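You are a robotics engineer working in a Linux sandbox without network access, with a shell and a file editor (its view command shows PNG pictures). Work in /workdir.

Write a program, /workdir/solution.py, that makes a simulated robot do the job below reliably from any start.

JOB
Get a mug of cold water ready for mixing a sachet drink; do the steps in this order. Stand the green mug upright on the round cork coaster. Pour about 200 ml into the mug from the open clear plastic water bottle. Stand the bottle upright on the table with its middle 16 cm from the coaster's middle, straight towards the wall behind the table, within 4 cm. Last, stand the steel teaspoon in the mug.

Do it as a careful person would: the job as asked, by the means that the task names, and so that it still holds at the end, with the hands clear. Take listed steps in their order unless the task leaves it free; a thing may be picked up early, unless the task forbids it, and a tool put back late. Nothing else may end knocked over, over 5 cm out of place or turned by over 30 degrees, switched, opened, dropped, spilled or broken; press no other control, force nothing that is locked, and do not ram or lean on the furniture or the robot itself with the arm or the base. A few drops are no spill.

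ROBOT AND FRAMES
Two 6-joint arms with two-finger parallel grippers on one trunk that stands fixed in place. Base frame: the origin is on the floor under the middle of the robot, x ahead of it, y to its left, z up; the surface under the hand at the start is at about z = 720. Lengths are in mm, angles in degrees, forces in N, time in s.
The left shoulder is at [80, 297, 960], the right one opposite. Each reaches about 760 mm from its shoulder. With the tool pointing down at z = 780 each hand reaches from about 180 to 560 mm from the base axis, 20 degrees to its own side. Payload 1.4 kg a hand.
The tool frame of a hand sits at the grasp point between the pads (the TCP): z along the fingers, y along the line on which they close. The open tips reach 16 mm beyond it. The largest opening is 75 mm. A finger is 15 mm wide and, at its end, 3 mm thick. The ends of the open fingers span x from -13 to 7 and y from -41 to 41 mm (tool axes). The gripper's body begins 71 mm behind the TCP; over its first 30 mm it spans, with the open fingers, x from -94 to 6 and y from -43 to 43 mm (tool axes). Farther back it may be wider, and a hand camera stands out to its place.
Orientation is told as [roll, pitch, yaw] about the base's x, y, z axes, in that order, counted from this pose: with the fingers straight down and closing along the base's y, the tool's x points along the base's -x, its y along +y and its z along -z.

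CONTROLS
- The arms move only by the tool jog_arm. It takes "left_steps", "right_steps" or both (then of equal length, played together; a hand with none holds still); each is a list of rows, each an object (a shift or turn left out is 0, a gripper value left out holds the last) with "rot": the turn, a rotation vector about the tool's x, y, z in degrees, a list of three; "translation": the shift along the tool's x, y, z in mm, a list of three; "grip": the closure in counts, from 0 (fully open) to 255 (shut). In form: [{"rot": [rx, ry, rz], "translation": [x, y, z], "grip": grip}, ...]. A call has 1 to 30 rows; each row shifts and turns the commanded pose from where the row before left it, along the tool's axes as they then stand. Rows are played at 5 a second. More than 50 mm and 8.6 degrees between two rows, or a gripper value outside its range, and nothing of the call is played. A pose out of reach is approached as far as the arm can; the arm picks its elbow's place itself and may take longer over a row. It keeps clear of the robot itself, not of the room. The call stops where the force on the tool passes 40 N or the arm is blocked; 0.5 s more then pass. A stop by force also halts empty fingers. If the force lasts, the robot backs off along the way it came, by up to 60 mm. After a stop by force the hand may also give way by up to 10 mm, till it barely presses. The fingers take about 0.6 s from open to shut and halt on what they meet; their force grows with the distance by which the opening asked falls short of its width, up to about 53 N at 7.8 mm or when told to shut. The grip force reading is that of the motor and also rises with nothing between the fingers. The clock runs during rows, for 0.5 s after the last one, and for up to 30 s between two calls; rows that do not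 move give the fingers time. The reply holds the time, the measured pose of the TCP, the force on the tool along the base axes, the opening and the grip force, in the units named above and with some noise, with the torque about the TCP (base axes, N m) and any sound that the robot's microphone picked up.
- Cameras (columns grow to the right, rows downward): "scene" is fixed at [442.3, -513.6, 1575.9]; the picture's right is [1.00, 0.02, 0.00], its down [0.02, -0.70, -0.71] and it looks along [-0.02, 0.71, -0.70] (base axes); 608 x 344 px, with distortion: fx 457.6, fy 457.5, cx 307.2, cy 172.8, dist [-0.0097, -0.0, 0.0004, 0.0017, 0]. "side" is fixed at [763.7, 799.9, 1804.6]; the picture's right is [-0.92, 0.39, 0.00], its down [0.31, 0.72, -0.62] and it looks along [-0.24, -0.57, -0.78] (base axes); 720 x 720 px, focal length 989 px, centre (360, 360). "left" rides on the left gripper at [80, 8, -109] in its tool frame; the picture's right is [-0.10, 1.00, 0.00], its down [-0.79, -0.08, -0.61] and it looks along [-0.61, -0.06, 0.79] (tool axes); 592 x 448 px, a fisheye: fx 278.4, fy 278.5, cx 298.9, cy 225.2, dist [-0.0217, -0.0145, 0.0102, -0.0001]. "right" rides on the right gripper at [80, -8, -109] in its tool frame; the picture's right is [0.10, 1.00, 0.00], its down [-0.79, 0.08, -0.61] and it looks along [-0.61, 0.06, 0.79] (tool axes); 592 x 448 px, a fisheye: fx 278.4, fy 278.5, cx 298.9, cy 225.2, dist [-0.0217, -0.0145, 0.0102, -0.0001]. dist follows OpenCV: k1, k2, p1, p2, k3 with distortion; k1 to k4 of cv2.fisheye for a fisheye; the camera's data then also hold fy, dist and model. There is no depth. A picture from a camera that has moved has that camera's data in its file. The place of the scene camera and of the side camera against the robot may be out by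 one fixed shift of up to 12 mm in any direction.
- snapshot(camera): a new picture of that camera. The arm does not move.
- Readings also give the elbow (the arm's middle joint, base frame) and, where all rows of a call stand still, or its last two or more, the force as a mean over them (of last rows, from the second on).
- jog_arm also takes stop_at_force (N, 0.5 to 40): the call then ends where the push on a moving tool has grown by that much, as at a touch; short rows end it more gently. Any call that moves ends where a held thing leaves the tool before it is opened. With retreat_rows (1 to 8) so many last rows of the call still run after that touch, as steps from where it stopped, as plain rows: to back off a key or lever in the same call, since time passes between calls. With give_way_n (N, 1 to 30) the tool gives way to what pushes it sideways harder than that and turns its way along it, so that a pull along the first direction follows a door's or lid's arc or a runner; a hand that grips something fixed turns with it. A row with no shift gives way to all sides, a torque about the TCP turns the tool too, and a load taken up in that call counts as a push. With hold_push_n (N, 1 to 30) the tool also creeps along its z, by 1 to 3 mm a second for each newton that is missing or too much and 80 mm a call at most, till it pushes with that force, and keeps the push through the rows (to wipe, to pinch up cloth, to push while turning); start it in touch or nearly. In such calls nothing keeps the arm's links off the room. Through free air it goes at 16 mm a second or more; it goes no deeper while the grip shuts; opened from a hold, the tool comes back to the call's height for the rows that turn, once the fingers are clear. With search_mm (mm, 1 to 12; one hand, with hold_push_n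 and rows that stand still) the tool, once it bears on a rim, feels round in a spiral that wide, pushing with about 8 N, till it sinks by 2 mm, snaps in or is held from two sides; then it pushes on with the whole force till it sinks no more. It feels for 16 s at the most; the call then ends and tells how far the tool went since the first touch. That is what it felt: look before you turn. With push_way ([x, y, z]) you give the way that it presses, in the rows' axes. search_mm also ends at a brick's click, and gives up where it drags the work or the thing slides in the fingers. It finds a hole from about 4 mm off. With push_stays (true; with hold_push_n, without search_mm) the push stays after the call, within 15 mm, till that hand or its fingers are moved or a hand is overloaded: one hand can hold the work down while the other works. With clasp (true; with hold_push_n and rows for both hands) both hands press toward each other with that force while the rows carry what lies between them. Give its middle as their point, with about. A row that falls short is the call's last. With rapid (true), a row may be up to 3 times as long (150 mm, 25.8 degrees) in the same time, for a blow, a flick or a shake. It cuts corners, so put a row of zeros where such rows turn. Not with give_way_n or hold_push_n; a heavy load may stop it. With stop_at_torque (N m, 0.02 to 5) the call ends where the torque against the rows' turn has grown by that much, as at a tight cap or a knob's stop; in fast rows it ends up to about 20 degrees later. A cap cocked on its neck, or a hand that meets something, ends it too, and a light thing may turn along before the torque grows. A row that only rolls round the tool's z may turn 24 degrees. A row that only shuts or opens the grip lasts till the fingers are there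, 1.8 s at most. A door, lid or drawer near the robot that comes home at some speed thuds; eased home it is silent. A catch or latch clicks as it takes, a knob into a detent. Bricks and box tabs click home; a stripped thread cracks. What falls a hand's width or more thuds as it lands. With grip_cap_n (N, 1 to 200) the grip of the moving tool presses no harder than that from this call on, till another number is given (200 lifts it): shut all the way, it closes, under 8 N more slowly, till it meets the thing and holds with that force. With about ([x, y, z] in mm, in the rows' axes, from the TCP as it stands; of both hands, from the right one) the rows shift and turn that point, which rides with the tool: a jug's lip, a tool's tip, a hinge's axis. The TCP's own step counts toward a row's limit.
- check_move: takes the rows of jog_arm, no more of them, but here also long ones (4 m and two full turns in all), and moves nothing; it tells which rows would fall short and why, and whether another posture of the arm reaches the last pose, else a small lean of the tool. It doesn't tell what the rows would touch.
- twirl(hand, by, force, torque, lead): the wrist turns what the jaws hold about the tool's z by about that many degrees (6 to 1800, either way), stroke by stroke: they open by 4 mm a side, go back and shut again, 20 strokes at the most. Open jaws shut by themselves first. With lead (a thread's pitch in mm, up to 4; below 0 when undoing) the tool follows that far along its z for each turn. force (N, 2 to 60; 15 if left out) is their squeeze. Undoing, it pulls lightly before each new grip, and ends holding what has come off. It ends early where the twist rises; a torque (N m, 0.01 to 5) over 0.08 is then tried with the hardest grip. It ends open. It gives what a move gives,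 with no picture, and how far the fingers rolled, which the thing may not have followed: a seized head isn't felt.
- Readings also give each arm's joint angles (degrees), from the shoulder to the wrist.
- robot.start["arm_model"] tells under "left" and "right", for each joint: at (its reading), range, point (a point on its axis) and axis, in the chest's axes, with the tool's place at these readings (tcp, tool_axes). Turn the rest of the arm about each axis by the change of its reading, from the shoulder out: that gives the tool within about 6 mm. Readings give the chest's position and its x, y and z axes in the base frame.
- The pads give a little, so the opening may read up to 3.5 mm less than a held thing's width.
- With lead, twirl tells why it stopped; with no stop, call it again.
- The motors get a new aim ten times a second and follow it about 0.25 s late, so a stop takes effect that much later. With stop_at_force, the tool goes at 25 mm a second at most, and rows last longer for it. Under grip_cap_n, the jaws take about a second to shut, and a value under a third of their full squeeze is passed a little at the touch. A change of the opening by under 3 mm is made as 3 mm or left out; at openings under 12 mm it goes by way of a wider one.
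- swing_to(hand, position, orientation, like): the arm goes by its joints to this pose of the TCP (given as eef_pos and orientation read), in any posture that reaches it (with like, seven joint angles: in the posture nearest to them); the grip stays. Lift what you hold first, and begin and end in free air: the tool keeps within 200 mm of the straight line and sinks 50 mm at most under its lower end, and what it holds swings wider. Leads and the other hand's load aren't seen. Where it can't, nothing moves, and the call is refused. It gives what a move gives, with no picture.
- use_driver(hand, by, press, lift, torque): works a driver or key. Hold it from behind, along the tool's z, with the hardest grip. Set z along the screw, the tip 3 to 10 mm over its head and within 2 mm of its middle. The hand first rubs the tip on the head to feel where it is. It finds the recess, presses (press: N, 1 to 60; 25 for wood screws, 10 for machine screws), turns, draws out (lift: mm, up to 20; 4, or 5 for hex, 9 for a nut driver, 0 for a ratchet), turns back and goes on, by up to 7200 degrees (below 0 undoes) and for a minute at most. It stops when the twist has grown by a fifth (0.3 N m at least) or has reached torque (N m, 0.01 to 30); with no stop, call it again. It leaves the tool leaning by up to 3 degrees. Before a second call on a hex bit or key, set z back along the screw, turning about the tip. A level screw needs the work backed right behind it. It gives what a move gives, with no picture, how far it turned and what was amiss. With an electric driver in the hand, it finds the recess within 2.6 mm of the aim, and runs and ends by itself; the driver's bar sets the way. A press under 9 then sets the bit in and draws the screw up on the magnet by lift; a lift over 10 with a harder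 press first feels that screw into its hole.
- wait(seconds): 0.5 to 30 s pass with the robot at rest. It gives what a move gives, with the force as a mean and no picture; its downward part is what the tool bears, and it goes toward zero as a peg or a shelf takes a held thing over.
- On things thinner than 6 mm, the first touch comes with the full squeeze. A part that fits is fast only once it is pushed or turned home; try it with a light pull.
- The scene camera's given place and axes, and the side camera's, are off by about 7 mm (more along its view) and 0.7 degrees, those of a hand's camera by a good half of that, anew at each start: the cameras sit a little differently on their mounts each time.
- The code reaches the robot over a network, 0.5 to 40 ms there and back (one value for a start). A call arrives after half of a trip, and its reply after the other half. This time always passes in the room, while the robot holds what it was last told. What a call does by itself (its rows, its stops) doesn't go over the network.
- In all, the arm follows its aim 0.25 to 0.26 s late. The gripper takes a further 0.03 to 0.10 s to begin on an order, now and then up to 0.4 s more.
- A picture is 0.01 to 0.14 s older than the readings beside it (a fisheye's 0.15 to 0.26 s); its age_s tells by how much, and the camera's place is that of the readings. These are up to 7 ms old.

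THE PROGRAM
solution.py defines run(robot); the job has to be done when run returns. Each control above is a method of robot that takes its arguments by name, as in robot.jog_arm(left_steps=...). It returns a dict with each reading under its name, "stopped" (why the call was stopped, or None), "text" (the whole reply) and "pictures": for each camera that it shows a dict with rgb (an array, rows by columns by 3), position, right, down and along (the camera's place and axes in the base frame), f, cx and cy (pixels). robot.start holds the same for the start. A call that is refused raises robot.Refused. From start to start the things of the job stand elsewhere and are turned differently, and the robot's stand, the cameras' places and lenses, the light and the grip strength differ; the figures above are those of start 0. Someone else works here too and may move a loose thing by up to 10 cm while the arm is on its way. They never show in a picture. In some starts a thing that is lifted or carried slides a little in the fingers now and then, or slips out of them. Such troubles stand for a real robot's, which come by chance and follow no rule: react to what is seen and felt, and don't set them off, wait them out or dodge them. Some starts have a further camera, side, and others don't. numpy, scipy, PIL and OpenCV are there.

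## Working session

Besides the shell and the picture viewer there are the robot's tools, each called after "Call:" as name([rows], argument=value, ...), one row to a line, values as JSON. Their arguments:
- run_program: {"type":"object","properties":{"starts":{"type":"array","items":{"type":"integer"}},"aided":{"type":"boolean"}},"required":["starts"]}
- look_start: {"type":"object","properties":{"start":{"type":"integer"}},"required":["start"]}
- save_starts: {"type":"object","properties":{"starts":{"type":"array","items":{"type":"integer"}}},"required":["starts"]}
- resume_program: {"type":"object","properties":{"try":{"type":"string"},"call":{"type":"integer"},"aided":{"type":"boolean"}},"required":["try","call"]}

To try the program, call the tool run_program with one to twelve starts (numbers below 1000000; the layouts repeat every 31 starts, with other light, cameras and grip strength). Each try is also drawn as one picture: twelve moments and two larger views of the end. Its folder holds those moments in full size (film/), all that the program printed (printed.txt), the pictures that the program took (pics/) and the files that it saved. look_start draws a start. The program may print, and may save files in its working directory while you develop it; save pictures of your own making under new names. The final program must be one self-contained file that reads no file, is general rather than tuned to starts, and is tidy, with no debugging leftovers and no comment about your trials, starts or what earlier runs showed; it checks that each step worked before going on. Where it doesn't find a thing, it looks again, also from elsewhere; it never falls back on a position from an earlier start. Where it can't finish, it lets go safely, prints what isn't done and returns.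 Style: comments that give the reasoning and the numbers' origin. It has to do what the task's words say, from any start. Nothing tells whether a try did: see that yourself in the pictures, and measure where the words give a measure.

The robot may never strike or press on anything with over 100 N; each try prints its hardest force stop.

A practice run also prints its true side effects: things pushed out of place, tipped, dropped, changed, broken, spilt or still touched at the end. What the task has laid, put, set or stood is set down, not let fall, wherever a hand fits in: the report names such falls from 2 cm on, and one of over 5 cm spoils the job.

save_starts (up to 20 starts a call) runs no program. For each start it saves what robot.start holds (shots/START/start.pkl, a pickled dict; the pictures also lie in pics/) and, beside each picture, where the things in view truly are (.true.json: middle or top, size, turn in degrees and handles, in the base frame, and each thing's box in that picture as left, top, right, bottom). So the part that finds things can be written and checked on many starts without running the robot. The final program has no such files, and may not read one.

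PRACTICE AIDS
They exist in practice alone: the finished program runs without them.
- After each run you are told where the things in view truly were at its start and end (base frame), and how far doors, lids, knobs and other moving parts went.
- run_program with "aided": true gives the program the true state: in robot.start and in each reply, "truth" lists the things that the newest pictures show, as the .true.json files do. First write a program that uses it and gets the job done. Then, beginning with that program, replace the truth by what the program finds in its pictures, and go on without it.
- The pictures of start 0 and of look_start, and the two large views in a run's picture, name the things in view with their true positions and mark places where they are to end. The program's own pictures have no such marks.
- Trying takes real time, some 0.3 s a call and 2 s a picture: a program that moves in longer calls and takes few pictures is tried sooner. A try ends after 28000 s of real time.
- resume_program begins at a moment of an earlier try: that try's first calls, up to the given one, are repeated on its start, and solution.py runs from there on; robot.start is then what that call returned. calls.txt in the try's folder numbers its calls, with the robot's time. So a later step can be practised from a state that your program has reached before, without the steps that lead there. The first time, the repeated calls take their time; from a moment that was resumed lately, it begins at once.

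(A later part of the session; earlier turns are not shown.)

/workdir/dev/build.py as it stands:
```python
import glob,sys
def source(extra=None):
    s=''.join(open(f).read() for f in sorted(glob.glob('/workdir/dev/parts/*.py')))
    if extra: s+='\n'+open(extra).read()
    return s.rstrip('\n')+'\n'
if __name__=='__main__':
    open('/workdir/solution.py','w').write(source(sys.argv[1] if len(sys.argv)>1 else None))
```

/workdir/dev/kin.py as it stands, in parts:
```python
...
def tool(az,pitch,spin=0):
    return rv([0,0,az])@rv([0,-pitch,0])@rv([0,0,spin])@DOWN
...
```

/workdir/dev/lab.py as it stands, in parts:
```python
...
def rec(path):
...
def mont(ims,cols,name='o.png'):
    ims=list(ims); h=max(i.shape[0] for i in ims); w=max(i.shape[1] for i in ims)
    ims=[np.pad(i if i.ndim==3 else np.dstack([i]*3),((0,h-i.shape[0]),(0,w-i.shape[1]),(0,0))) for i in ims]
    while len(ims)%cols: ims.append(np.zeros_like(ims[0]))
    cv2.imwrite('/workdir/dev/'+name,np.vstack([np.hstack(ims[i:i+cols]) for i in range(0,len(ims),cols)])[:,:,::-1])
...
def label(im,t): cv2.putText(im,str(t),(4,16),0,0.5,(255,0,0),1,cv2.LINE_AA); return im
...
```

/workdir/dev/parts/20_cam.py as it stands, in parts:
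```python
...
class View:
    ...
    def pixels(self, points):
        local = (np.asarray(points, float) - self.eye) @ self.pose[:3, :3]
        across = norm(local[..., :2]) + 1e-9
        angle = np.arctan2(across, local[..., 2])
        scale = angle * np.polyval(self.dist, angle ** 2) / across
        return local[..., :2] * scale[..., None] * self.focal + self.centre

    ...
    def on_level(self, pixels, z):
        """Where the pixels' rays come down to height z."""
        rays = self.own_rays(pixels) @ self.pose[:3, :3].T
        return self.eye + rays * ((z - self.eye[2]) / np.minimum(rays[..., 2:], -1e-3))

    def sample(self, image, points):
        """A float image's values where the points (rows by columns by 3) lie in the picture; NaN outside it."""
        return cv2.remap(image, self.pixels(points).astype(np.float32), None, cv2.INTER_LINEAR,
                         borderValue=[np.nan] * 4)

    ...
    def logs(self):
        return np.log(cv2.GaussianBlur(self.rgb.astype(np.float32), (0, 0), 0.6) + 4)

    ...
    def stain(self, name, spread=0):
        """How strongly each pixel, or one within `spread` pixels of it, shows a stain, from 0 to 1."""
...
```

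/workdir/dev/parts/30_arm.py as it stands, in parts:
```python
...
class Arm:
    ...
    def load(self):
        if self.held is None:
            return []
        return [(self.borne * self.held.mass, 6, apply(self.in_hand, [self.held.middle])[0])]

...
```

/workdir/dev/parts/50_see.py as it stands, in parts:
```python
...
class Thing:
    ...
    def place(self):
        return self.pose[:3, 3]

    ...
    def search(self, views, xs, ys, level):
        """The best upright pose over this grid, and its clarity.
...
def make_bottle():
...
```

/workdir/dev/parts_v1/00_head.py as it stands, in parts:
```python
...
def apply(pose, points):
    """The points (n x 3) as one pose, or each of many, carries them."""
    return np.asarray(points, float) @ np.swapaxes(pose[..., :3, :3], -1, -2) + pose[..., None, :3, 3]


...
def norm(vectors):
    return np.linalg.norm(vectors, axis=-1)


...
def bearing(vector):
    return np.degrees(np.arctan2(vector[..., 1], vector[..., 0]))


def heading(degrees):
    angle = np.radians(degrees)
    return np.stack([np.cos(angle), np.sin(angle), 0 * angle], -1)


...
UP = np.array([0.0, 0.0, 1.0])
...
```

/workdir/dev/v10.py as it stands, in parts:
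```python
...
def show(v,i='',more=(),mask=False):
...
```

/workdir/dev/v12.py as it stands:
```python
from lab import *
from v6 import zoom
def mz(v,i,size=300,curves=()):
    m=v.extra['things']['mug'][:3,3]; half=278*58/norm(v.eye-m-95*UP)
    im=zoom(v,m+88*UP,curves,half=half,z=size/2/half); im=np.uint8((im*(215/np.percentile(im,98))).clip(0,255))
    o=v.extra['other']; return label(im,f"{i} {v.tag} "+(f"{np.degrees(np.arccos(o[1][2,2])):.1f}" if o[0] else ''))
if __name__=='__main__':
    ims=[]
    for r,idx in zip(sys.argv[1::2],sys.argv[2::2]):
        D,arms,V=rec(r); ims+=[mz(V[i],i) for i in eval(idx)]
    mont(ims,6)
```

```bash
cd /workdir/dev; cat v6.py | head -30; cat > v16.py <<'E'
from lab import *
from v12 import mz
D,arms,V=rec('014_start3')
mont([mz(V[i],i,480) for i in (31,32,33,59,60,61)],3)
for i in (31,32,33,59,60,61): print(i,V[i].eye,V[i].extra['things']['mug'][:3,3],V[i].truth.get('mug') )
print(V[60].truth)
E
python v16.py; cat ../runs/014_start3/printed.txt | head -120
```

```text
from lab import *
exec(open('v4.py').read().split('ims=[]')[0])
def zoom(v,c,curves,half=55,z=3):
    u,w=v.pixels(np.array([c]))[0]
    M=np.array([[-z,0,half*z+z*u],[0,-z,half*z+z*w]],float)
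    im=cv2.warpAffine(v.rgb,M,(int(2*half*z),int(2*half*z)),flags=cv2.INTER_CUBIC)
    for P,col in curves: line(im,v.pixels(P)@M[:,:2].T+M[:,2],col)
    return im
if __name__=='__main__':
  ims=[]
  for r in ['008_start1']:
    D,arms,V=rec(r); T=tr(D['start']['truth']); yaw=T['mug']['yaw']; m=np.array(T['mug']['centre'])-19*heading(yaw); m[2]=720
    Sh.round_marks=np.concatenate([flanks(GREEN,39,np.arange(10,90,8)),edge(GREEN,hoop(37.5,95,70,10),UP),edge(GREEN,hoop(38,2,60,10),-UP)])
    for i,v in enumerate(V):
      if np.isfinite(v.tints_at(m+np.array([[0,0,0],[0,0,95]]))).all():
        x=climb(lambda X,st: np.nansum(contrasts(v,Sh,shift(X[:,0],X[:,1],720),max(st,1.5)),1),m[:2],[4,2,1,.5,.25]); c=np.r_[x,720]
        print(i,x-m[:2],np.nanmean(contrasts(v,Sh,shift(*c)[None],1.5)))
        ims.append(label(zoom(v,m+45*UP,[(circ(m+95*UP,39),(255,0,0)),(circ(m,39),(255,0,0)),(circ(c+95*UP,39),(0,0,255))]),i))
  mont(ims[:18],6)
31 [ 469.95   72.32 1021.75] [472.29  66.04 726.  ] {'name': 'mug', 'centre': [464.0, 50.0, 773.0], 'size': [116.0, 78.0, 95.0], 'yaw': -111.0, 'tilt': 0, 'foot_top_z': [726.0, 821.0], 'handles': [[445.0, 0.0, 781.0]]}
32 [ 414.08   99.08 1007.15] [472.29  66.04 726.  ] {'name': 'mug', 'centre': [464.0, 50.0, 773.0], 'size': [116.0, 78.0, 95.0], 'yaw': -111.0, 'tilt': 0, 'foot_top_z': [726.0, 821.0], 'handles': [[445.0, 0.0, 781.0]]}
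33 [381.14 119.36 989.07] [472.29  66.04 726.  ] {'name': 'mug', 'centre': [464.0, 50.0, 773.0], 'size': [116.0, 78.0, 95.0], 'yaw': -111.0, 'tilt': 0, 'foot_top_z': [726.0, 821.0], 'handles': [[445.0, 0.0, 781.0]]}
59 [ 465.38   66.93 1022.5 ] [469.02  61.53 726.  ] {'name': 'mug', 'centre': [464.0, 50.0, 773.0], 'size': [116.0, 78.0, 95.0], 'yaw': -111.0, 'tilt': 0, 'foot_top_z': [726.0, 821.0], 'handles': [[445.0, 0.0, 781.0]]}
60 [ 410.61   95.85 1005.79] [469.02  61.53 726.  ] {'name': 'mug', 'centre': [464.0, 50.0, 773.0], 'size': [116.0, 78.0, 95.0], 'yaw': -111.0, 'tilt': 0, 'foot_top_z': [726.0, 821.0], 'handles': [[445.0, 0.0, 781.0]]}
61 [356.23 126.87 972.58] [469.02  61.53 726.  ] {'name': 'mug', 'centre': [464.0, 50.0, 773.0], 'size': [116.0, 78.0, 95.0], 'yaw': -111.0, 'tilt': 0, 'foot_top_z': [726.0, 821.0], 'handles': [[445.0, 0.0, 781.0]]}
{'mug': {'name': 'mug', 'centre': [464.0, 50.0, 773.0], 'size': [116.0, 78.0, 95.0], 'yaw': -111.0, 'tilt': 0, 'foot_top_z': [726.0, 821.0], 'handles': [[445.0, 0.0, 781.0]]}, 'coaster_top': {'name': 'coaster', 'top': [470.0, 67.0, 726.0], 'size': [80.0, 80.0], 'yaw': -90.0}, 'water bottle': {'name': 'water bottle', 'centre': [624.0, 61.0, 826.0], 'size': [64.0, 64.0, 213.0], 'yaw': 85.0, 'tilt': 0, 'foot_top_z': [720.0, 933.0]}, 'pale worktable top_top': {'name': 'pale worktable top', 'top': [627.0, -290.0, 720.0], 'size': [1450.0, 735.0], 'yaw': -90.0}, 'teaspoon': {'name': 'teaspoon', 'centre': [559.0, 275.0, 727.0], 'size': [140.0, 29.0, 14.0], 'yaw': -40.0, 'tilt': 0, 'foot_top_z': [720.0, 734.0], 'handles': [[544.0, 287.0, 727.0]]}, 'coaster': {'name': 'coaster', 'centre': [470.0, 67.0, 723.0], 'size': [100.0, 100.0, 6.0], 'yaw': -90.0, 'tilt': 0, 'foot_top_z': [720.0, 726.0]}, 'cup': {'name': 'cup', 'centre': [751.0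, 189.0, 755.0], 'size': [121.0, 94.0, 60.0], 'yaw': 115.0, 'tilt': 0, 'foot_top_z': [725.0, 785.0], 'handles': [[727.0, 240.0, 767.0]]}, 'saucer': {'name': 'saucer', 'centre': [757.0, 177.0, 729.0], 'size': [147.0, 143.0, 18.0], 'yaw': -90.0, 'tilt': 0, 'foot_top_z': [720.0, 738.0]}, 'lid': {'name': 'lid', 'centre': [550.0, -200.0, 726.0], 'size': [32.0, 32.0, 13.0], 'yaw': -90.0, 'tilt': 0, 'foot_top_z': [720.0, 733.0]}, 'drink sachet': {'name': 'drink sachet', 'centre': [747.0, 304.0, 725.0], 'size': [65.0, 10.0, 70.0], 'yaw': -87.0, 'tilt': 90, 'foot_top_z': [720.0, 730.0]}, 'tear strip': {'name': 'tear strip', 'centre': [788.0, 306.0, 725.0], 'size': [65.0, 9.0, 12.0], 'yaw': -87.0, 'tilt': 90, 'foot_top_z': [720.0, 729.0]}}
calibrated on 3276 matches, 0.42 px left over
spot coaster left [0. 0. 0.] 0 0.59
coaster [468.   64.5 720. ] 0.0
spot mug left [0. 0. 0.] -109 0.73
mug [657.78 -10.74 720.  ] -109.00000000000001
spot bottle left [0. 0. 0.] 0 0.5
bottle [ 490.  -124.5  720. ] 0.0
spot spoon left [ 0.   -0.01  0.  ] -40 0.82
spoon [590.68 243.48 720.  ] -39.50000000000002
mug left 50.091776482585225 [25.18 70.06 47.73 12.86 97.88  6.46] [-0.05  0.76 -0.64]
spot mug left [ 1.79 -1.98  0.5 ] -111 0.81
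spot mug left [-1.54  0.94 -0.5 ] -110 0.79
at grasp [-0.56 -0.23 -0.22] 0.5746330226850205 [ 9.7 -4.3 -0.8]
closed 7.7 52.5 [-0.58 -0.34  0.05]
spot mug left [ 6.16 -4.59  1.  ] -105 0.71
in grip [-2.37 -6.26  0.34] [-2.17 -2.42  3.06]
hold mug [ 0.97  0.   -1.58] -2.4 0.73 7.7
hold mug [0.99 0.   0.54] -0.9 0.71 7.7
watch 45.0 330.0 30.0 73.5136535985135
spot coaster right [-2.5 -2.5  0. ] 0 0.49
hold mug [1.04 0.   0.04] -1.8 0.74 7.7
down [ 1.12 -0.44  3.43] [-0.8  1.   0. ]
down [ 2.4  -0.06  3.66] [1.8 0.1 4.9]
spot mug left [5.2  0.51 3.5 ] -111 0.82
spot mug right [ 1.59  3.53 -3.5 ] 7 0.49
off coaster [6.79 4.04 6.  ]
bottle right 45.99981276967963 [ 12.76  42.7  131.38 -66.95  58.76  -8.43] [ 0.68  0.68 -0.26]
spot bottle right [-3.  -3.5  0.5] 0 0.42
spot bottle right [-0.5 -1.  -0.5] 0 0.52
at grasp [ 0.63 -1.15 -0.35] -0.5167653535459067 [-0.5  1.8  0.5]
closed 57.2 22.5 [ 1.45 -1.02 -0.36]
spot bottle right [2.5 1.5 1. ] 0 0.53
in grip [-1.99 -2.63 -1.84] [-2.56  0.64  2.46]
hold bottle [ 0.17 -0.   -0.58] -0.6 0.55 57.2
hold bottle [ 0.46 -0.   -0.53] 0.9 0.47 57.2
weigh [0.37 0.54 0.42]
pour 0.0 45.0 35.19836157239316 0.42418122945968834 [-0.07  0.04 -0.03 -0.51 -0.07  0.02]
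watch -30.0 270.0 68.0 89.77765374193652
spot mug left [-34.97 -81.     0.  ] 92 0.18
watch -75.0 330.0 60.0 83.08664146043446
spot mug left [-3.26 -4.51  0.  ] -108 0.41
hold bottle [ 1.27  0.   -1.59] -1.5 0.63 57.2
weigh [0.25 0.43 0.29]
weigh [0.26 0.48 0.29]
round 69.35396766786191 83.76477206751657 84.03484816625469 poured 128.2768884567828 lag 0.07506986347192424
hold bottle [-0.17  0.   -0.08] -0.6 0.54 57.2
weigh [0.31 0.36 0.24]
weigh [0.2  0.33 0.27]
round 75.68970220404465 86.8702806429189 87.24903756815867 poured 176.8579898317065 lag 1.0775553448053614
hold bottle [ 0.06  0.   -0.96] -2.1 0.52 57.2
down [-0.37  0.02  3.29] [-5.5 -2.9  0.3]
down [-2.34 -1.17 -2.82] [-4.7 -1.8 -0.1]
spot bottle right [-2.5 -2.5 -2. ] 0 0.45
bottle off [-2.5 -2.5 -2. ]
spoon left 33.9619432464262 [ -4.15  49.16  94.87  15.07  71.32 -40.2 ] [ 0.47  0.   -0.88]
spot spoon left [-0.62 -0.79  0.  ] -40 0.91
spot spoon left [0.7  0.06 0.  ] -40 0.76
at grasp [ 0.22 -0.96  0.8 ] -0.8044372521886771 [-6.  -0.4  2.5]
closed 6.6 53.0 [-0.11  0.    0.72]
spot spoon left [-5. -5.  0.] -44 0.33
in grip [ 0.4  -0.22 -0.73] [ 0.11 -0.   -0.72]
hold spoon [11.08  0.    1.99] 29.4 0.69 6.6
hold spoon [10.6   0.    1.56] 28.2 0.64 6.6
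watch 90.0 270.0 40.0 91.35084805164807
spot mug right [1.79 6.03 0.  ] 44 0.55
hold spoon [11.48 -0.    4.48] -1.5 0.06 6.6
dipped [-1.  -0.2  0.4]
```

View /workdir/dev/o.png

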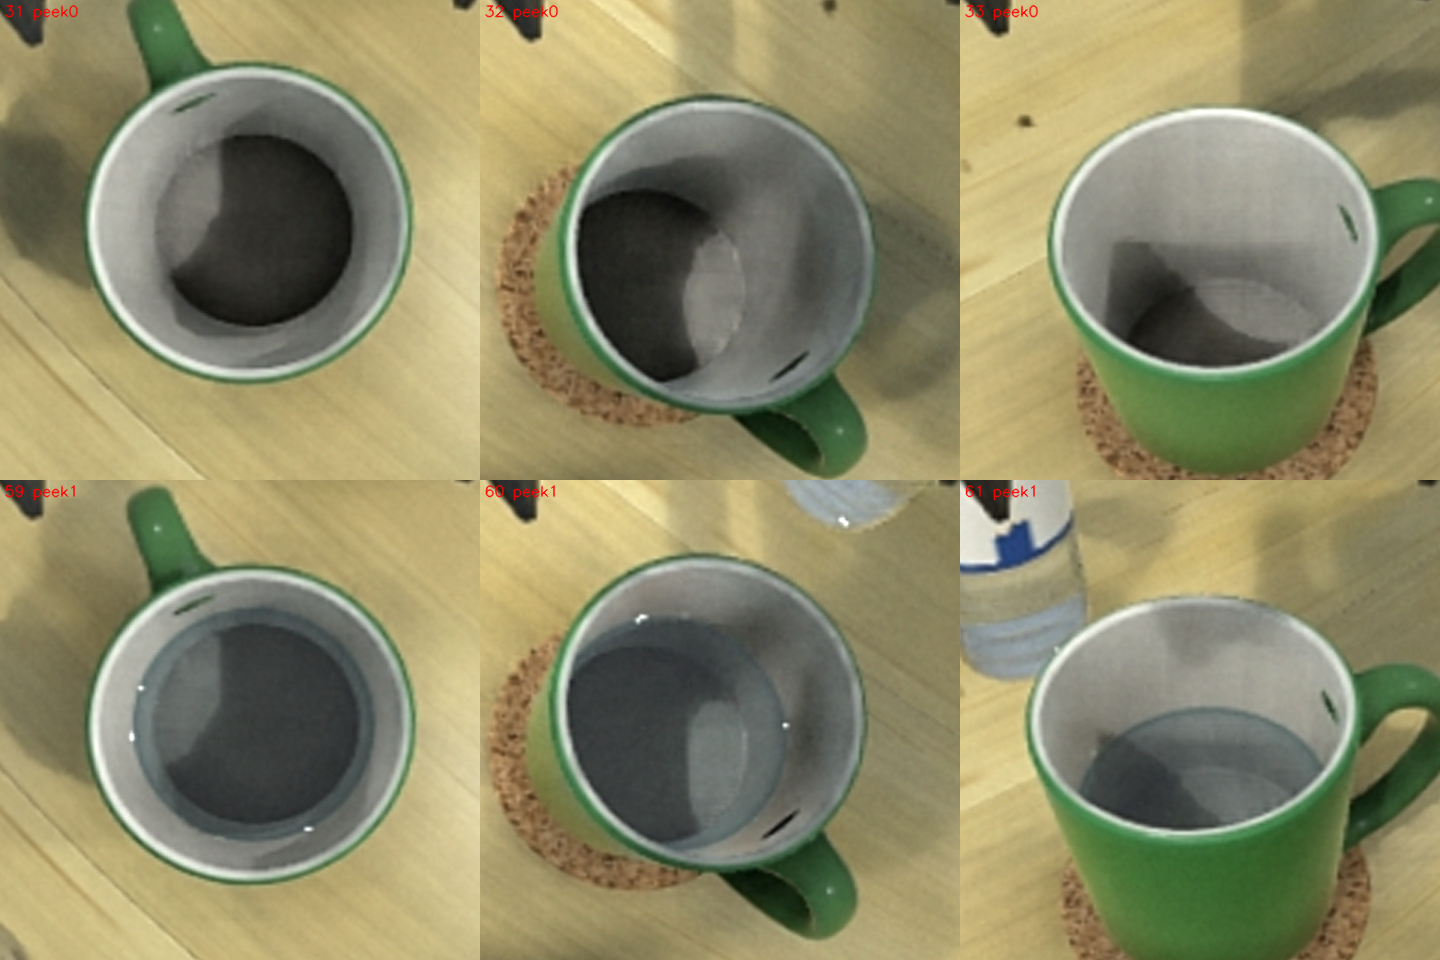

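```bash
cd /workdir/dev; cat > v17.py <<'E'
from lab import *
from v12 import mz
from scipy.optimize import least_squares
D,arms,V=rec('014_start3')
# unwrap the wall: for each view fit the rim, then sample the cylinder wall r=35
def rim_fit(v,m,free=(0,1,2)):
    g=v.stain('green'); lum=v.logs.mean(2)
    ang=np.arange(0,360,4.)
    c=m+95*UP
    for it in range(6):
        rs=np.arange(32,44,0.1)
        P=c+rs[:,None,None]*heading(ang)[None]
        G=v.sample(v.logs[...,0].copy(),P)  # red channel: white rim bright
        G=ndimage.gaussian_filter1d(G,2,axis=0)
        dG=np.gradient(G,axis=0); dG[rs>40.5]=0
        r_out=rs[dG.argmin(0)]
        pts=c+r_out[:,None]*heading(ang)
        uv=v.pixels(pts)
        def res(x): 
            p=v.on_level(uv,c[2]); return norm((p-c)[:,:2]-x[:2])-x[2]
        x=least_squares(res,[0,0,38],loss='soft_l1',f_scale=0.2).x
        c=c+[x[0],x[1],0]
    return c,x[2],np.median(abs(res(x)))
if __name__=='__main__':
  ims=[]
  for i in (31,32,33,59,60,61):
    v=V[i]; m=np.array([470.8,67.7,726.]); c,r,e=rim_fit(v,m); print(i,c,r,e,v.eye)
    z=np.arange(100,-10,-0.25); ang=np.arange(-180,180,1.5)+bearing(c-v.eye)
    P=c-95*UP+35*heading(ang)[None]+z[:,None,None]*UP
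    im=v.sample(v.rgb.astype(np.float32),P); im=np.uint8(np.nan_to_num(im*1.3).clip(0,255))
    for zz in range(0,100,10): k=int((100-zz)*4); im[k,::6]=(255,0,0); cv2.putText(im,str(zz),(2,k),0,0.4,(255,255,0))
    ims.append(label(cv2.resize(im,None,fx=2,fy=1),i))
  mont(ims,3)
E
python v17.py
```

```text
31 [468.05  64.2  821.  ] 38.40128707892199 0.10003402382006144 [ 469.95   72.32 1021.75]
32 [468.83  64.   821.  ] 38.272635290121514 0.1296194265091195 [ 414.08   99.08 1007.15]
33 [469.24  63.58 821.  ] 38.374347071644124 0.1415573507690766 [381.14 119.36 989.07]
59 [468.32  64.05 821.  ] 38.28956525585367 0.0983297214229566 [ 465.38   66.93 1022.5 ]
60 [468.8  64.8 821. ] 38.12139951736146 0.10665229188272463 [ 410.61   95.85 1005.79]
61 [469.9   62.91 821.  ] 38.55155909887945 0.13904250821376252 [356.23 126.87 972.58]
```

View /workdir/dev/o.png

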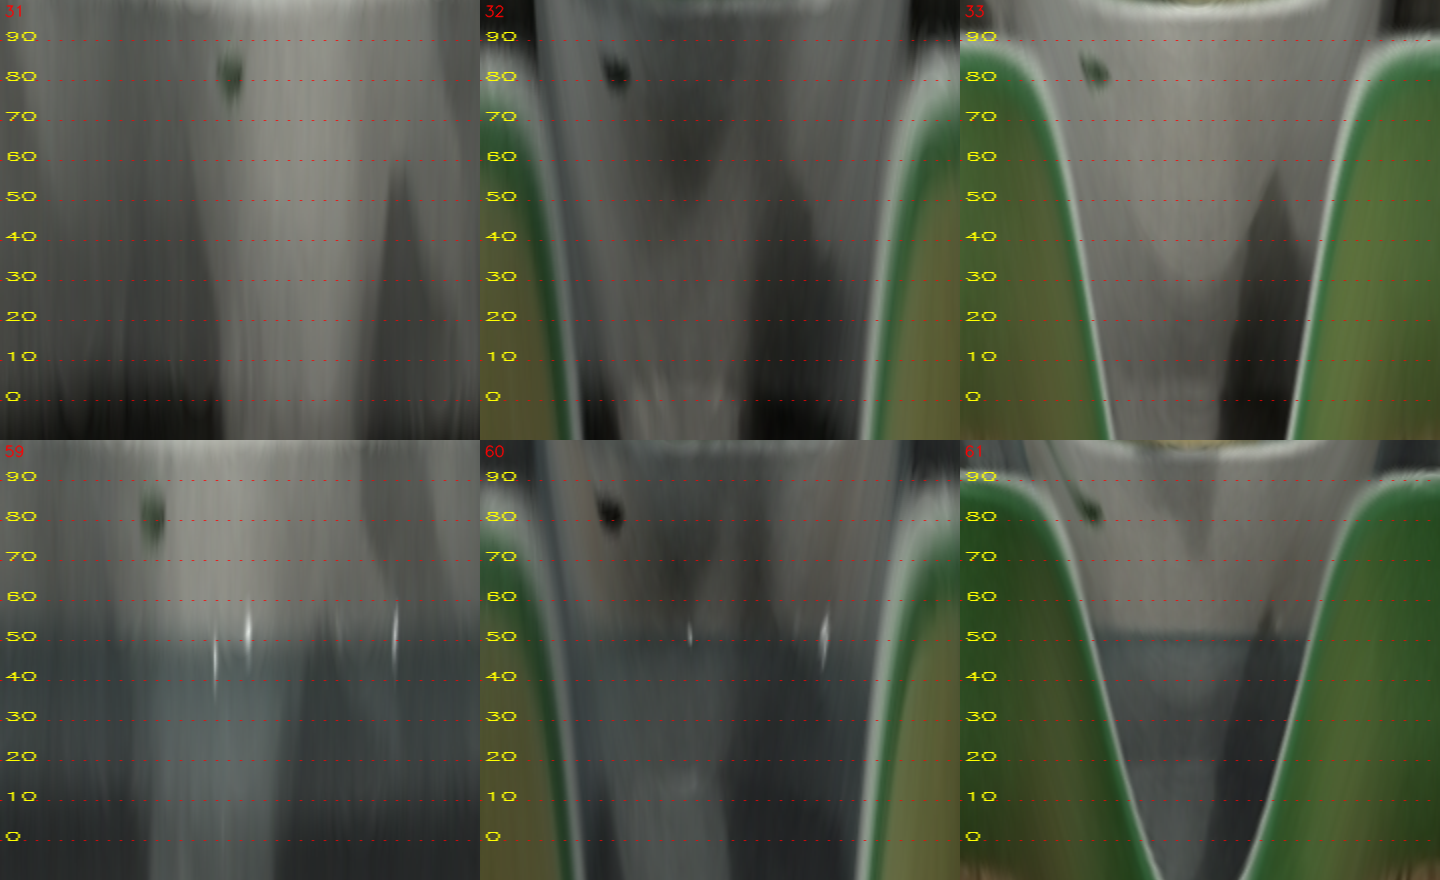

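```bash
cd /workdir/dev; cat > v18.py <<'E'
from lab import *
D,arms,V=rec('014_start3')
ims=[]
for i in (34,35,62,63,64):
    v=V[i]; th=make_bottle(); th.pose=v.extra['things']['bottle']
    c,_=th.search([v],th.place[0]+np.arange(-15,16,5),th.place[1]+np.arange(-15,16,5),720); c=c[:3,3]; print(i,c,v.eye)
    z=np.arange(215,-10,-0.25); ang=np.arange(-80,80,0.6)+bearing(v.eye-c)
    P=c+32*heading(ang)[None]+z[:,None,None]*UP
    im=v.sample(v.rgb.astype(np.float32),P); im=np.uint8(np.nan_to_num(im*1.2).clip(0,255))
    for zz in range(0,210,10): k=int((215-zz)*4); im[k,::6]=(255,0,0); cv2.putText(im,str(zz),(2,k),0,0.4,(255,255,0))
    ims.append(label(im,i))
mont(ims,5,'o2.png')
E
python v18.py; python v10.py 014_start3 "range(66,77)"
```

```text
34 [ 489. -128.  720.] [ 277.8  -121.18 1050.31]
35 [ 489.5 -128.5  720. ] [ 254.02 -123.28  923.95]
62 [630.   62.5 720. ] [ 453.71   28.52 1071.3 ]
63 [621.5  59.5 720. ] [ 406.07  -20.61 1006.22]
64 [617.5  56.  720. ] [401.85 -21.76 901.55]
```

View /workdir/dev/o2.png

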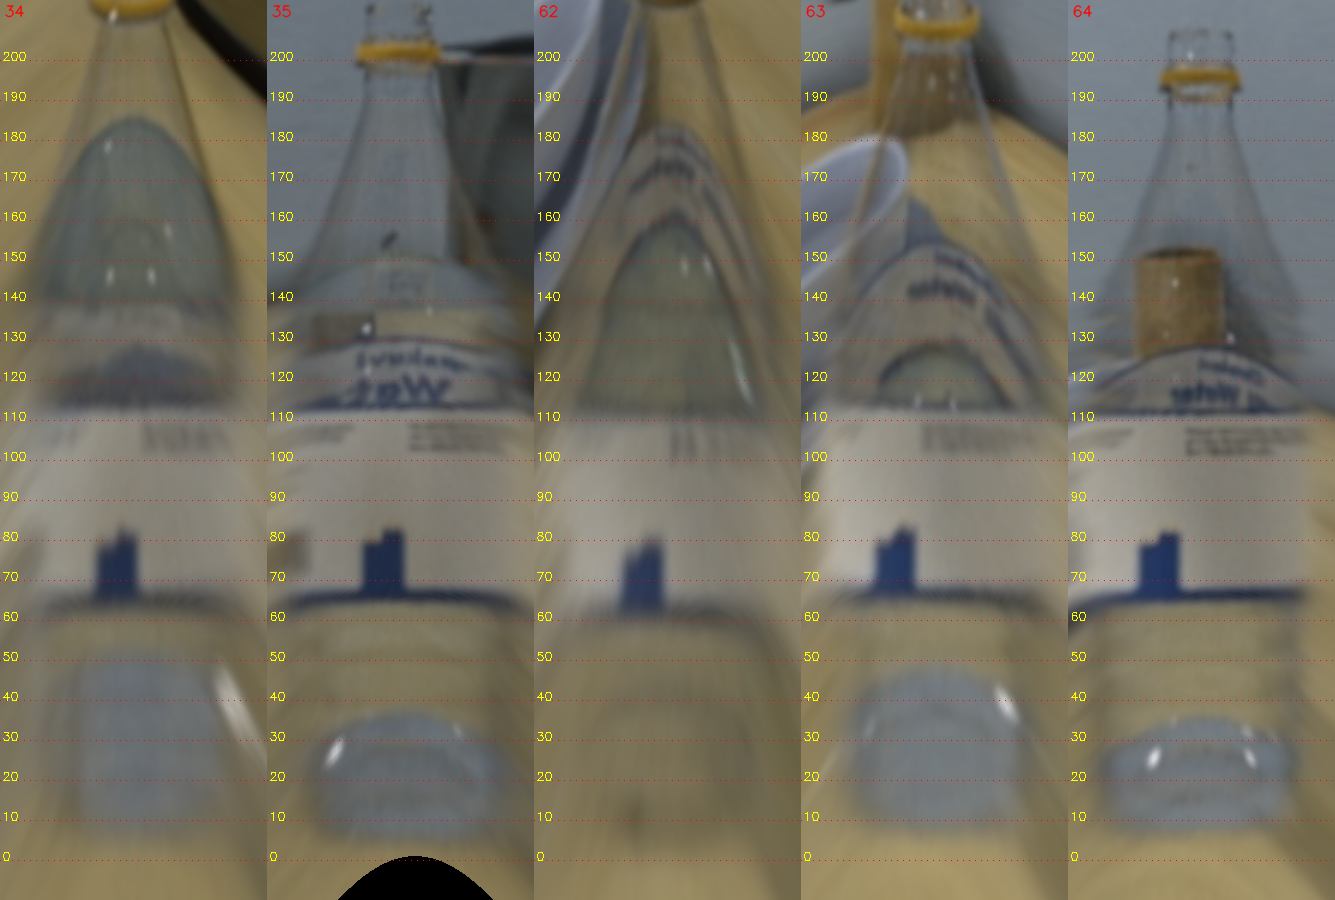

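View /workdir/dev/o.png

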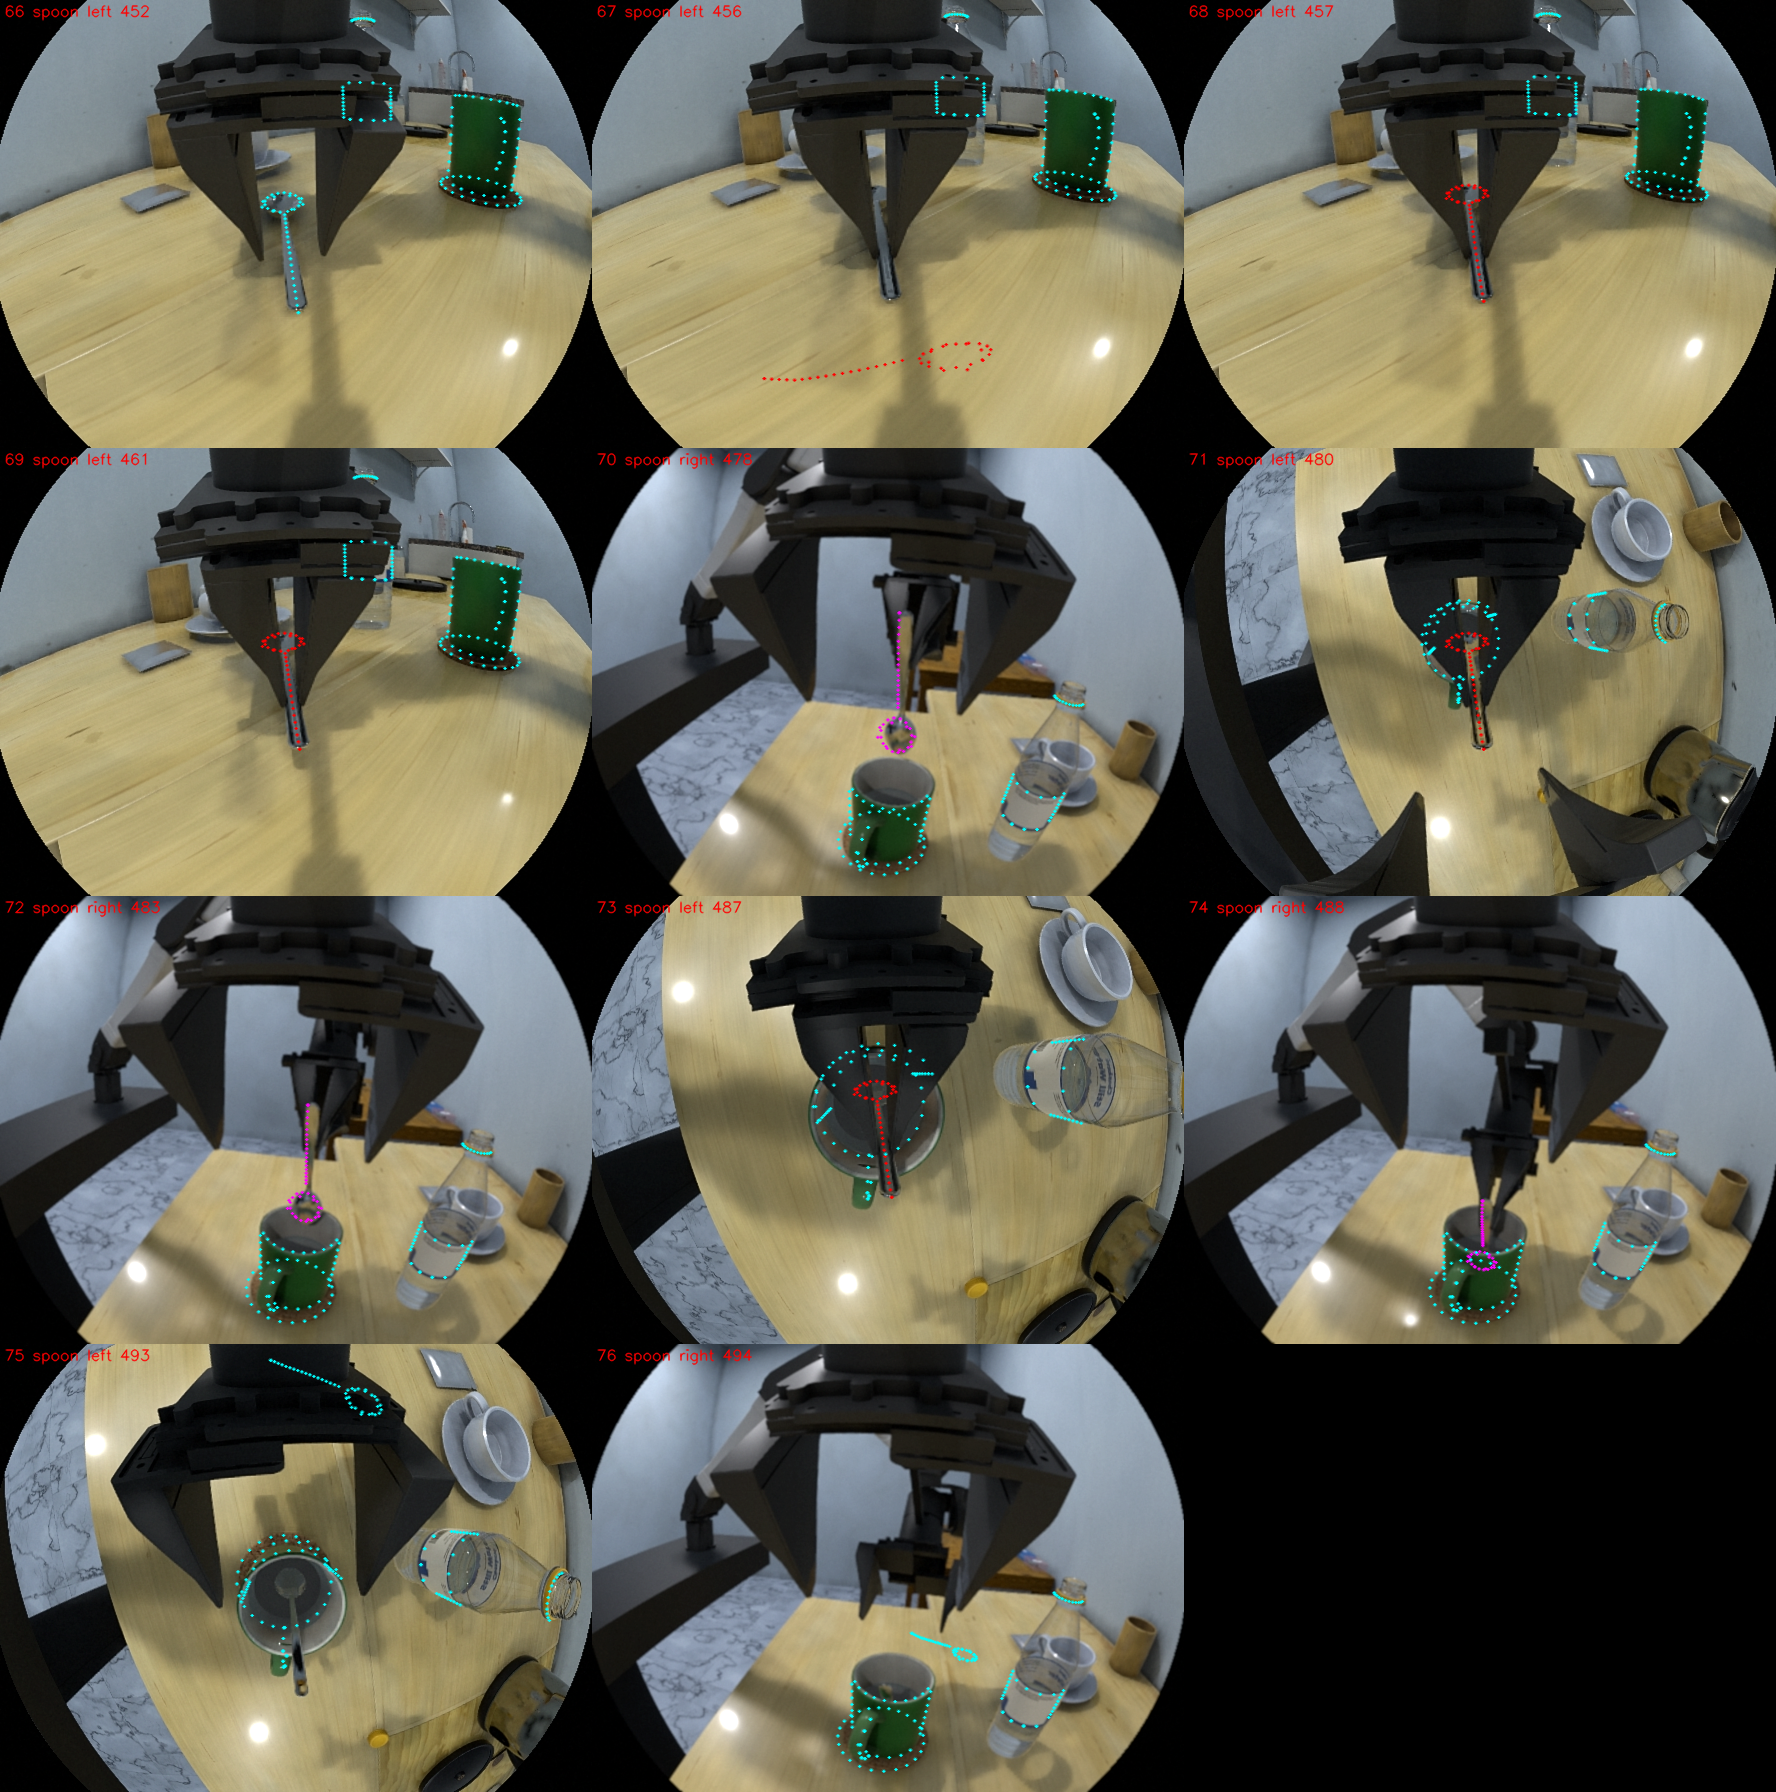

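```bash
cd /workdir/dev; sed -n 10,70p ../runs/014_start0/printed.txt | cut -c1-150; for r in 011_start3 012_start3 013_start0 013_start3; do python - <<E
import pickle
D=pickle.load(open('/workdir/runs/$r/rec.pkl','rb'))
print('$r',[(i,v['tag'],v['name'][0]) for i,v in enumerate(D['views']) if v['tag'] not in('survey','mug')], list(D['views'][-1].keys()))
E
done
```

```text
mug left 51.387858082364225 [20.61 55.   71.37 15.99 89.05 -1.66] [-0.52 -0.34 -0.79]
spot mug left [ 5.23  0.57 -7.  ] 122 0.78
spot mug left [-1.57 -1.88  2.5 ] 120 0.72
at grasp [ 0.05 -0.29  0.04] -0.06177354339070007 [ 1.2  0.2 -2. ]
closed 7.2 52.8 [-1.    0.87 -0.64]
spot mug left [ 7.34 -1.41 -1.5 ] 114 0.79
in grip [4.91 4.84 2.87] [-0.62  1.42  3.81]
hold mug [-0.04  0.   -0.  ] -0.3 0.79 7.2
hold mug [ 0. -0.  0.] -0.0 0.8 7.2
watch 60.0 400.0 30.0 62.89595390584066
spot coaster right [-1.5 -3.5  0. ] 0 0.52
hold mug [ 0.01 -0.   -0.5 ] -0.3 0.8 7.2
down [ 1.71 -1.01  5.81] [-0.4  0.1 -1.2]
down [-6.24  2.47 -4.55] [ 0.6 -1.1  1.1]
spot mug left [-7.22  2.4  -5.  ] 114 0.74
spot mug right [-5.1   0.44  5.  ] 117 0.76
off coaster [-12.33   2.84   6.  ]
bottle right 45.04762609070184 [ 18.53  37.5  136.84 -62.16  43.17 -16.38] [ 0.37  0.89 -0.26]
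spot bottle right [ 2.   0.5 -2.5] 0 0.49
spot bottle right [-1.   0.  -0.5] 0 0.41
at grasp [-0.13  1.15 -0.21] 0.1808668045991908 [ 0.7 -1.9 -1.3]
closed 57.6 21.4 [-1.25  0.06 -0.19]
spot bottle right [0.5 2.5 2. ] 0 0.45
in grip [-0.63 -2.58 -0.75] [-1.33  0.44  2.08]
hold bottle [-0.94  0.   -0.73] -4.2 0.5 56.4
hold bottle [-1.63  0.   -0.42] -5.1 0.49 56.4
weigh [0.48 0.46 0.32]
pour 90.0 -30.0 35.532500467421414 0.32704188373743065 [ 0.13  0.15  0.6   0.86 -0.1  -0.13]
watch -30.0 400.0 52.0 80.93827176171317
spot mug left [3.2  0.78 0.  ] 115 0.49
hold bottle [-2.08  0.   -0.32] -6.0 0.59 56.4
weigh [0.32 0.64 0.39]
weigh [0.38 0.53 0.4 ]
round 74.31693261129286 87.98364864564368 87.93024417890405 poured -64.15651235959602 lag 4.0
hold bottle [-0.52  0.    5.76] -8.4 0.39 55.4
weigh [0.35 0.7  0.35]
weigh [0.34 0.75 0.35]
round 71.27873868227601 89.19355733152587 89.45118752207496 poured -27.368817529636825 lag 8.0
hold bottle [ 0.43 -0.    1.81] -10.2 0.56 55.4
weigh [0.19 0.5  0.26]
weigh [0.31 0.53 0.22]
round 73.07147163422084 94.78523844061498 94.91087136294354 poured 61.08605682433599 lag 9.797084077882303
hold bottle [-0.09 -0.    6.32] -7.5 0.43 55.4
weigh [0.   0.41 0.11]
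weigh [0.11 0.29 0.09]
round 76.98815436273267 100.58161778050972 101.41497026436734 poured 216.04551431975017 lag 8.559500763889403
hold bottle [ 0.27 -0.    3.51] -12.9 0.39 55.2
down [-0.24  0.18  0.57] [-0.6 -1.5  1.3]
down [-1.47 -0.63 -2.5 ] [2.1 0.8 0.8]
spot bottle right [13.5 10.  -5. ] 0 0.43
Traceback (most recent call last):
  File "solution.py", line 1299, in run
    job.pour(); parkall(job); TAG[0]='peek1'
    ~~~~~~~~^^
  File "solution.py", line 1184, in pour
    self.stand_bottle(arm)
    ~~~~~~~~~~~~~~~~~^^^^^
011_start3 [] ['name', 'joints', 'pic', 'tag', 'width', 'truth', 'clock', 'held', 'in_hand', 'other']
012_start3 [(28, 'bottle', 'r'), (29, 'bottle', 'r'), (30, 'bottle', 'r'), (31, 'bottle', 'r'), (32, 'bottle', 'r'), (33, 'pour', 'r'), (34, 'pour', 'l'), (35, 'pour', 'l'), (36, 'pour', 'l'), (37, 'pour', 'l'), (38, 'pour', 'l'), (39, 'pour', 'l'), (40, 'pour', 'l'), (41, 'pour', 'l'), (42, 'pour', 'l'), (43, 'pour', 'l'), (44, 'pour', 'l'), (45, 'pour', 'l'), (46, 'pour', 'l'), (47, 'pour', 'l'), (48, 'pour', 'l'), (49, 'pour', 'l'), (50, 'pour', 'l'), (51, 'pour', 'l'), (52, 'pour', 'l'), (53, 'pour', 'l'), (54, 'pour', 'l'), (55, 'pour', 'l'), (56, 'pour', 'l'), (57, 'pour', 'r'), (58, 'pour', 'l'), (59, 'after', 'r'), (60, 'after', 'r'), (61, 'after', 'r')] ['name', 'joints', 'pic', 'tag', 'width', 'truth', 'clock', 'held', 'in_hand', 'other']
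013_start0 [] ['name', 'joints', 'pic', 'tag', 'width', 'truth', 'clock', 'held', 'in_hand', 'things', 'other']
013_start3 [(31, 'peek0', 'l'), (32, 'peek0', 'l'), (33, 'peek0', 'l'), (34, 'peek0', 'r'), (35, 'peek0', 'r'), (36, 'bottle', 'r'), (37, 'bottle', 'r'), (38, 'bottle', 'r')] ['name', 'joints', 'pic', 'tag', 'width', 'truth', 'clock', 'held', 'in_hand', 'things', 'other']
```

```bash
cd /workdir/dev; cat > v19.py <<'E'
from lab import *
import sys
for r in sys.argv[1:]:
  D,arms,V=rec(r); print(r)
  for i,v in enumerate(V):
    e=v.extra
    if e['held']: n,p=e['held'],v.tool@e['in_hand']
    elif e.get('other') and e['other'][0]: n,p=e['other']
    else: continue
    nn={'bottle':'water bottle','spoon':'teaspoon'}.get(n,n)
    # truth of this picture is in the log
    t=v.truth.get(nn)
    if t is None or n!='bottle': continue
    c=apply(p,[[0,0,106.5]])[0]
    print(i,v.arm.name[0],round(v.clock),'model tilt %.1f'%np.degrees(np.arccos(p[2,2])),'true',t['tilt'],'centre off',np.array(t['centre'])-c, 'own' if e['held'] else '')
E
python v19.py 014_start0 014_start3 | cut -c1-110
```

```text
014_start0
38 r 231 model tilt 105.2 true 0 centre off [-35.65 -92.79  36.58] own
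39 r 232 model tilt 0.0 true 0 centre off [ 2.  -4.   1.5] own
40 r 236 model tilt 0.1 true 1 centre off [ 1.74 -3.08  2.41] own
41 l 249 model tilt 0.1 true 0 centre off [ 2.72 -4.79  2.94] 
42 r 250 model tilt 0.1 true 0 centre off [ 2.72 -4.79  2.94] own
43 l 259 model tilt 74.6 true 66 centre off [ 2.31 -2.85  2.73] 
44 l 266 model tilt 80.3 true 72 centre off [ 2.57 -3.24  4.  ] 
45 l 272 model tilt 82.7 true 74 centre off [ 3.05 -3.25  3.81] 
46 l 278 model tilt 85.3 true 76 centre off [ 2.87 -3.24  3.01] 
47 l 285 model tilt 87.9 true 79 centre off [ 3.12 -3.89  2.87] 
48 l 307 model tilt 1.3 true 9 centre off [ 1.08 -3.5   1.15] 
49 r 308 model tilt 0.9 true 9 centre off [ 1.11 -2.81  2.66] own
50 l 315 model tilt 71.5 true 64 centre off [ 3.18 -3.25  3.43] 
51 l 322 model tilt 77.7 true 71 centre off [ 2.57 -2.83  3.07] 
52 l 330 model tilt 81.4 true 74 centre off [ 2.74 -3.36  3.05] 
53 l 336 model tilt 85.1 true 78 centre off [ 2.76 -3.84  3.08] 
54 l 343 model tilt 89.5 true 82 centre off [ 2.82 -4.08  3.64] 
55 l 364 model tilt 0.4 true 8 centre off [ 1.97 -4.28  0.69] 
56 r 365 model tilt 0.5 true 8 centre off [ 2.48 -3.66  2.97] own
57 l 372 model tilt 73.2 true 66 centre off [ 3.03 -3.45  2.88] 
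58 l 379 model tilt 78.8 true 72 centre off [ 2.37 -3.23  3.07] 
59 l 386 model tilt 84.6 true 78 centre off [ 2.83 -3.31  3.05] 
60 l 394 model tilt 89.7 true 83 centre off [ 2.39 -4.79  3.1 ] 
61 l 402 model tilt 94.9 true 88 centre off [ 2.45 -3.92  3.88] 
62 l 423 model tilt 1.5 true 7 centre off [ 2.37 -3.69  1.68] 
63 r 424 model tilt 1.5 true 7 centre off [ 2.37 -3.69  1.68] own
64 l 431 model tilt 77.2 true 70 centre off [ 3.38 -3.35  2.55] 
65 l 438 model tilt 83.0 true 76 centre off [ 2.52 -2.9   3.83] 
66 l 446 model tilt 88.8 true 82 centre off [ 2.97 -4.11  3.19] 
67 l 453 model tilt 95.1 true 88 centre off [ 2.24 -4.27  3.26] 
68 l 464 model tilt 101.4 true 94 centre off [ 1.66 -3.87  3.1 ] 
69 l 488 model tilt 2.6 true 6 centre off [ 1.43 -4.04  1.22] 
70 r 496 model tilt 0.4 true 9 centre off [ 1.29 -2.29  6.29] own
014_start3
38 r 233 model tilt 105.1 true 0 centre off [-68.19 -62.74  35.62] own
39 r 234 model tilt nan true 0 centre off [ 0.   4.5 -0.5] own
40 r 238 model tilt 0.1 true 0 centre off [0.21 4.66 0.31] own
41 l 251 model tilt 0.7 true 1 centre off [ 2.82  3.2  -1.68] 
42 l 258 model tilt 0.7 true 1 centre off [ 2.82  3.2  -2.68] 
43 r 259 model tilt 0.5 true 1 centre off [ 3.26  3.82 -1.27] own
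44 l 268 model tilt 69.5 true 70 centre off [ 2.32  4.06 -0.42] 
45 l 276 model tilt 75.4 true 76 centre off [ 0.63  3.84 -0.43] 
46 l 282 model tilt 78.3 true 78 centre off [ 1.26  4.38 -0.19] 
47 l 289 model tilt 81.1 true 81 centre off [ 0.66  4.   -0.11] 
48 l 298 model tilt 84.0 true 84 centre off [0.66 3.87 0.31] 
49 l 320 model tilt 3.0 true 3 centre off [ 2.59  3.38 -3.1 ] 
50 r 321 model tilt 3.1 true 3 centre off [ 2.73  3.56 -2.28] own
51 l 328 model tilt 75.7 true 76 centre off [ 0.85  4.24 -0.33] 
52 l 336 model tilt 82.0 true 82 centre off [0.17 3.69 0.26] 
53 l 342 model tilt 83.7 true 84 centre off [0.78 4.16 0.09] 
54 l 348 model tilt 85.1 true 85 centre off [1.41 3.44 0.04] 
55 l 354 model tilt 87.2 true 87 centre off [0.69 4.13 0.47] 
56 l 374 model tilt 0.4 true 1 centre off [ 3.37  3.49 -2.89] 
57 r 387 model tilt 0.1 true 1 centre off [-0.42  1.    4.85] own/workdir/dev/v19.py:15: RuntimeWarning: invalid value encountered in arccos
  print(i,v.arm.name[0],round(v.clock),'model tilt %.1f'%np.degrees(np.arccos(p[2,2])),'true',t['tilt'],'centre off',np.array(t['centre'])-c, 'own' if e['held'] else '')
```

```bash
cd /workdir/dev; cat > v20.py <<'E'
from lab import *
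from v10 import show
D,arms,V=rec('014_start0'); ims=[show(V[i],i) for i in (41,47,49,70)]
D,arms,V=rec('014_start3'); ims+=[show(V[i],i) for i in (42,48)]
mont(ims,3)
E
python v20.py
```

```text
(no output)
```

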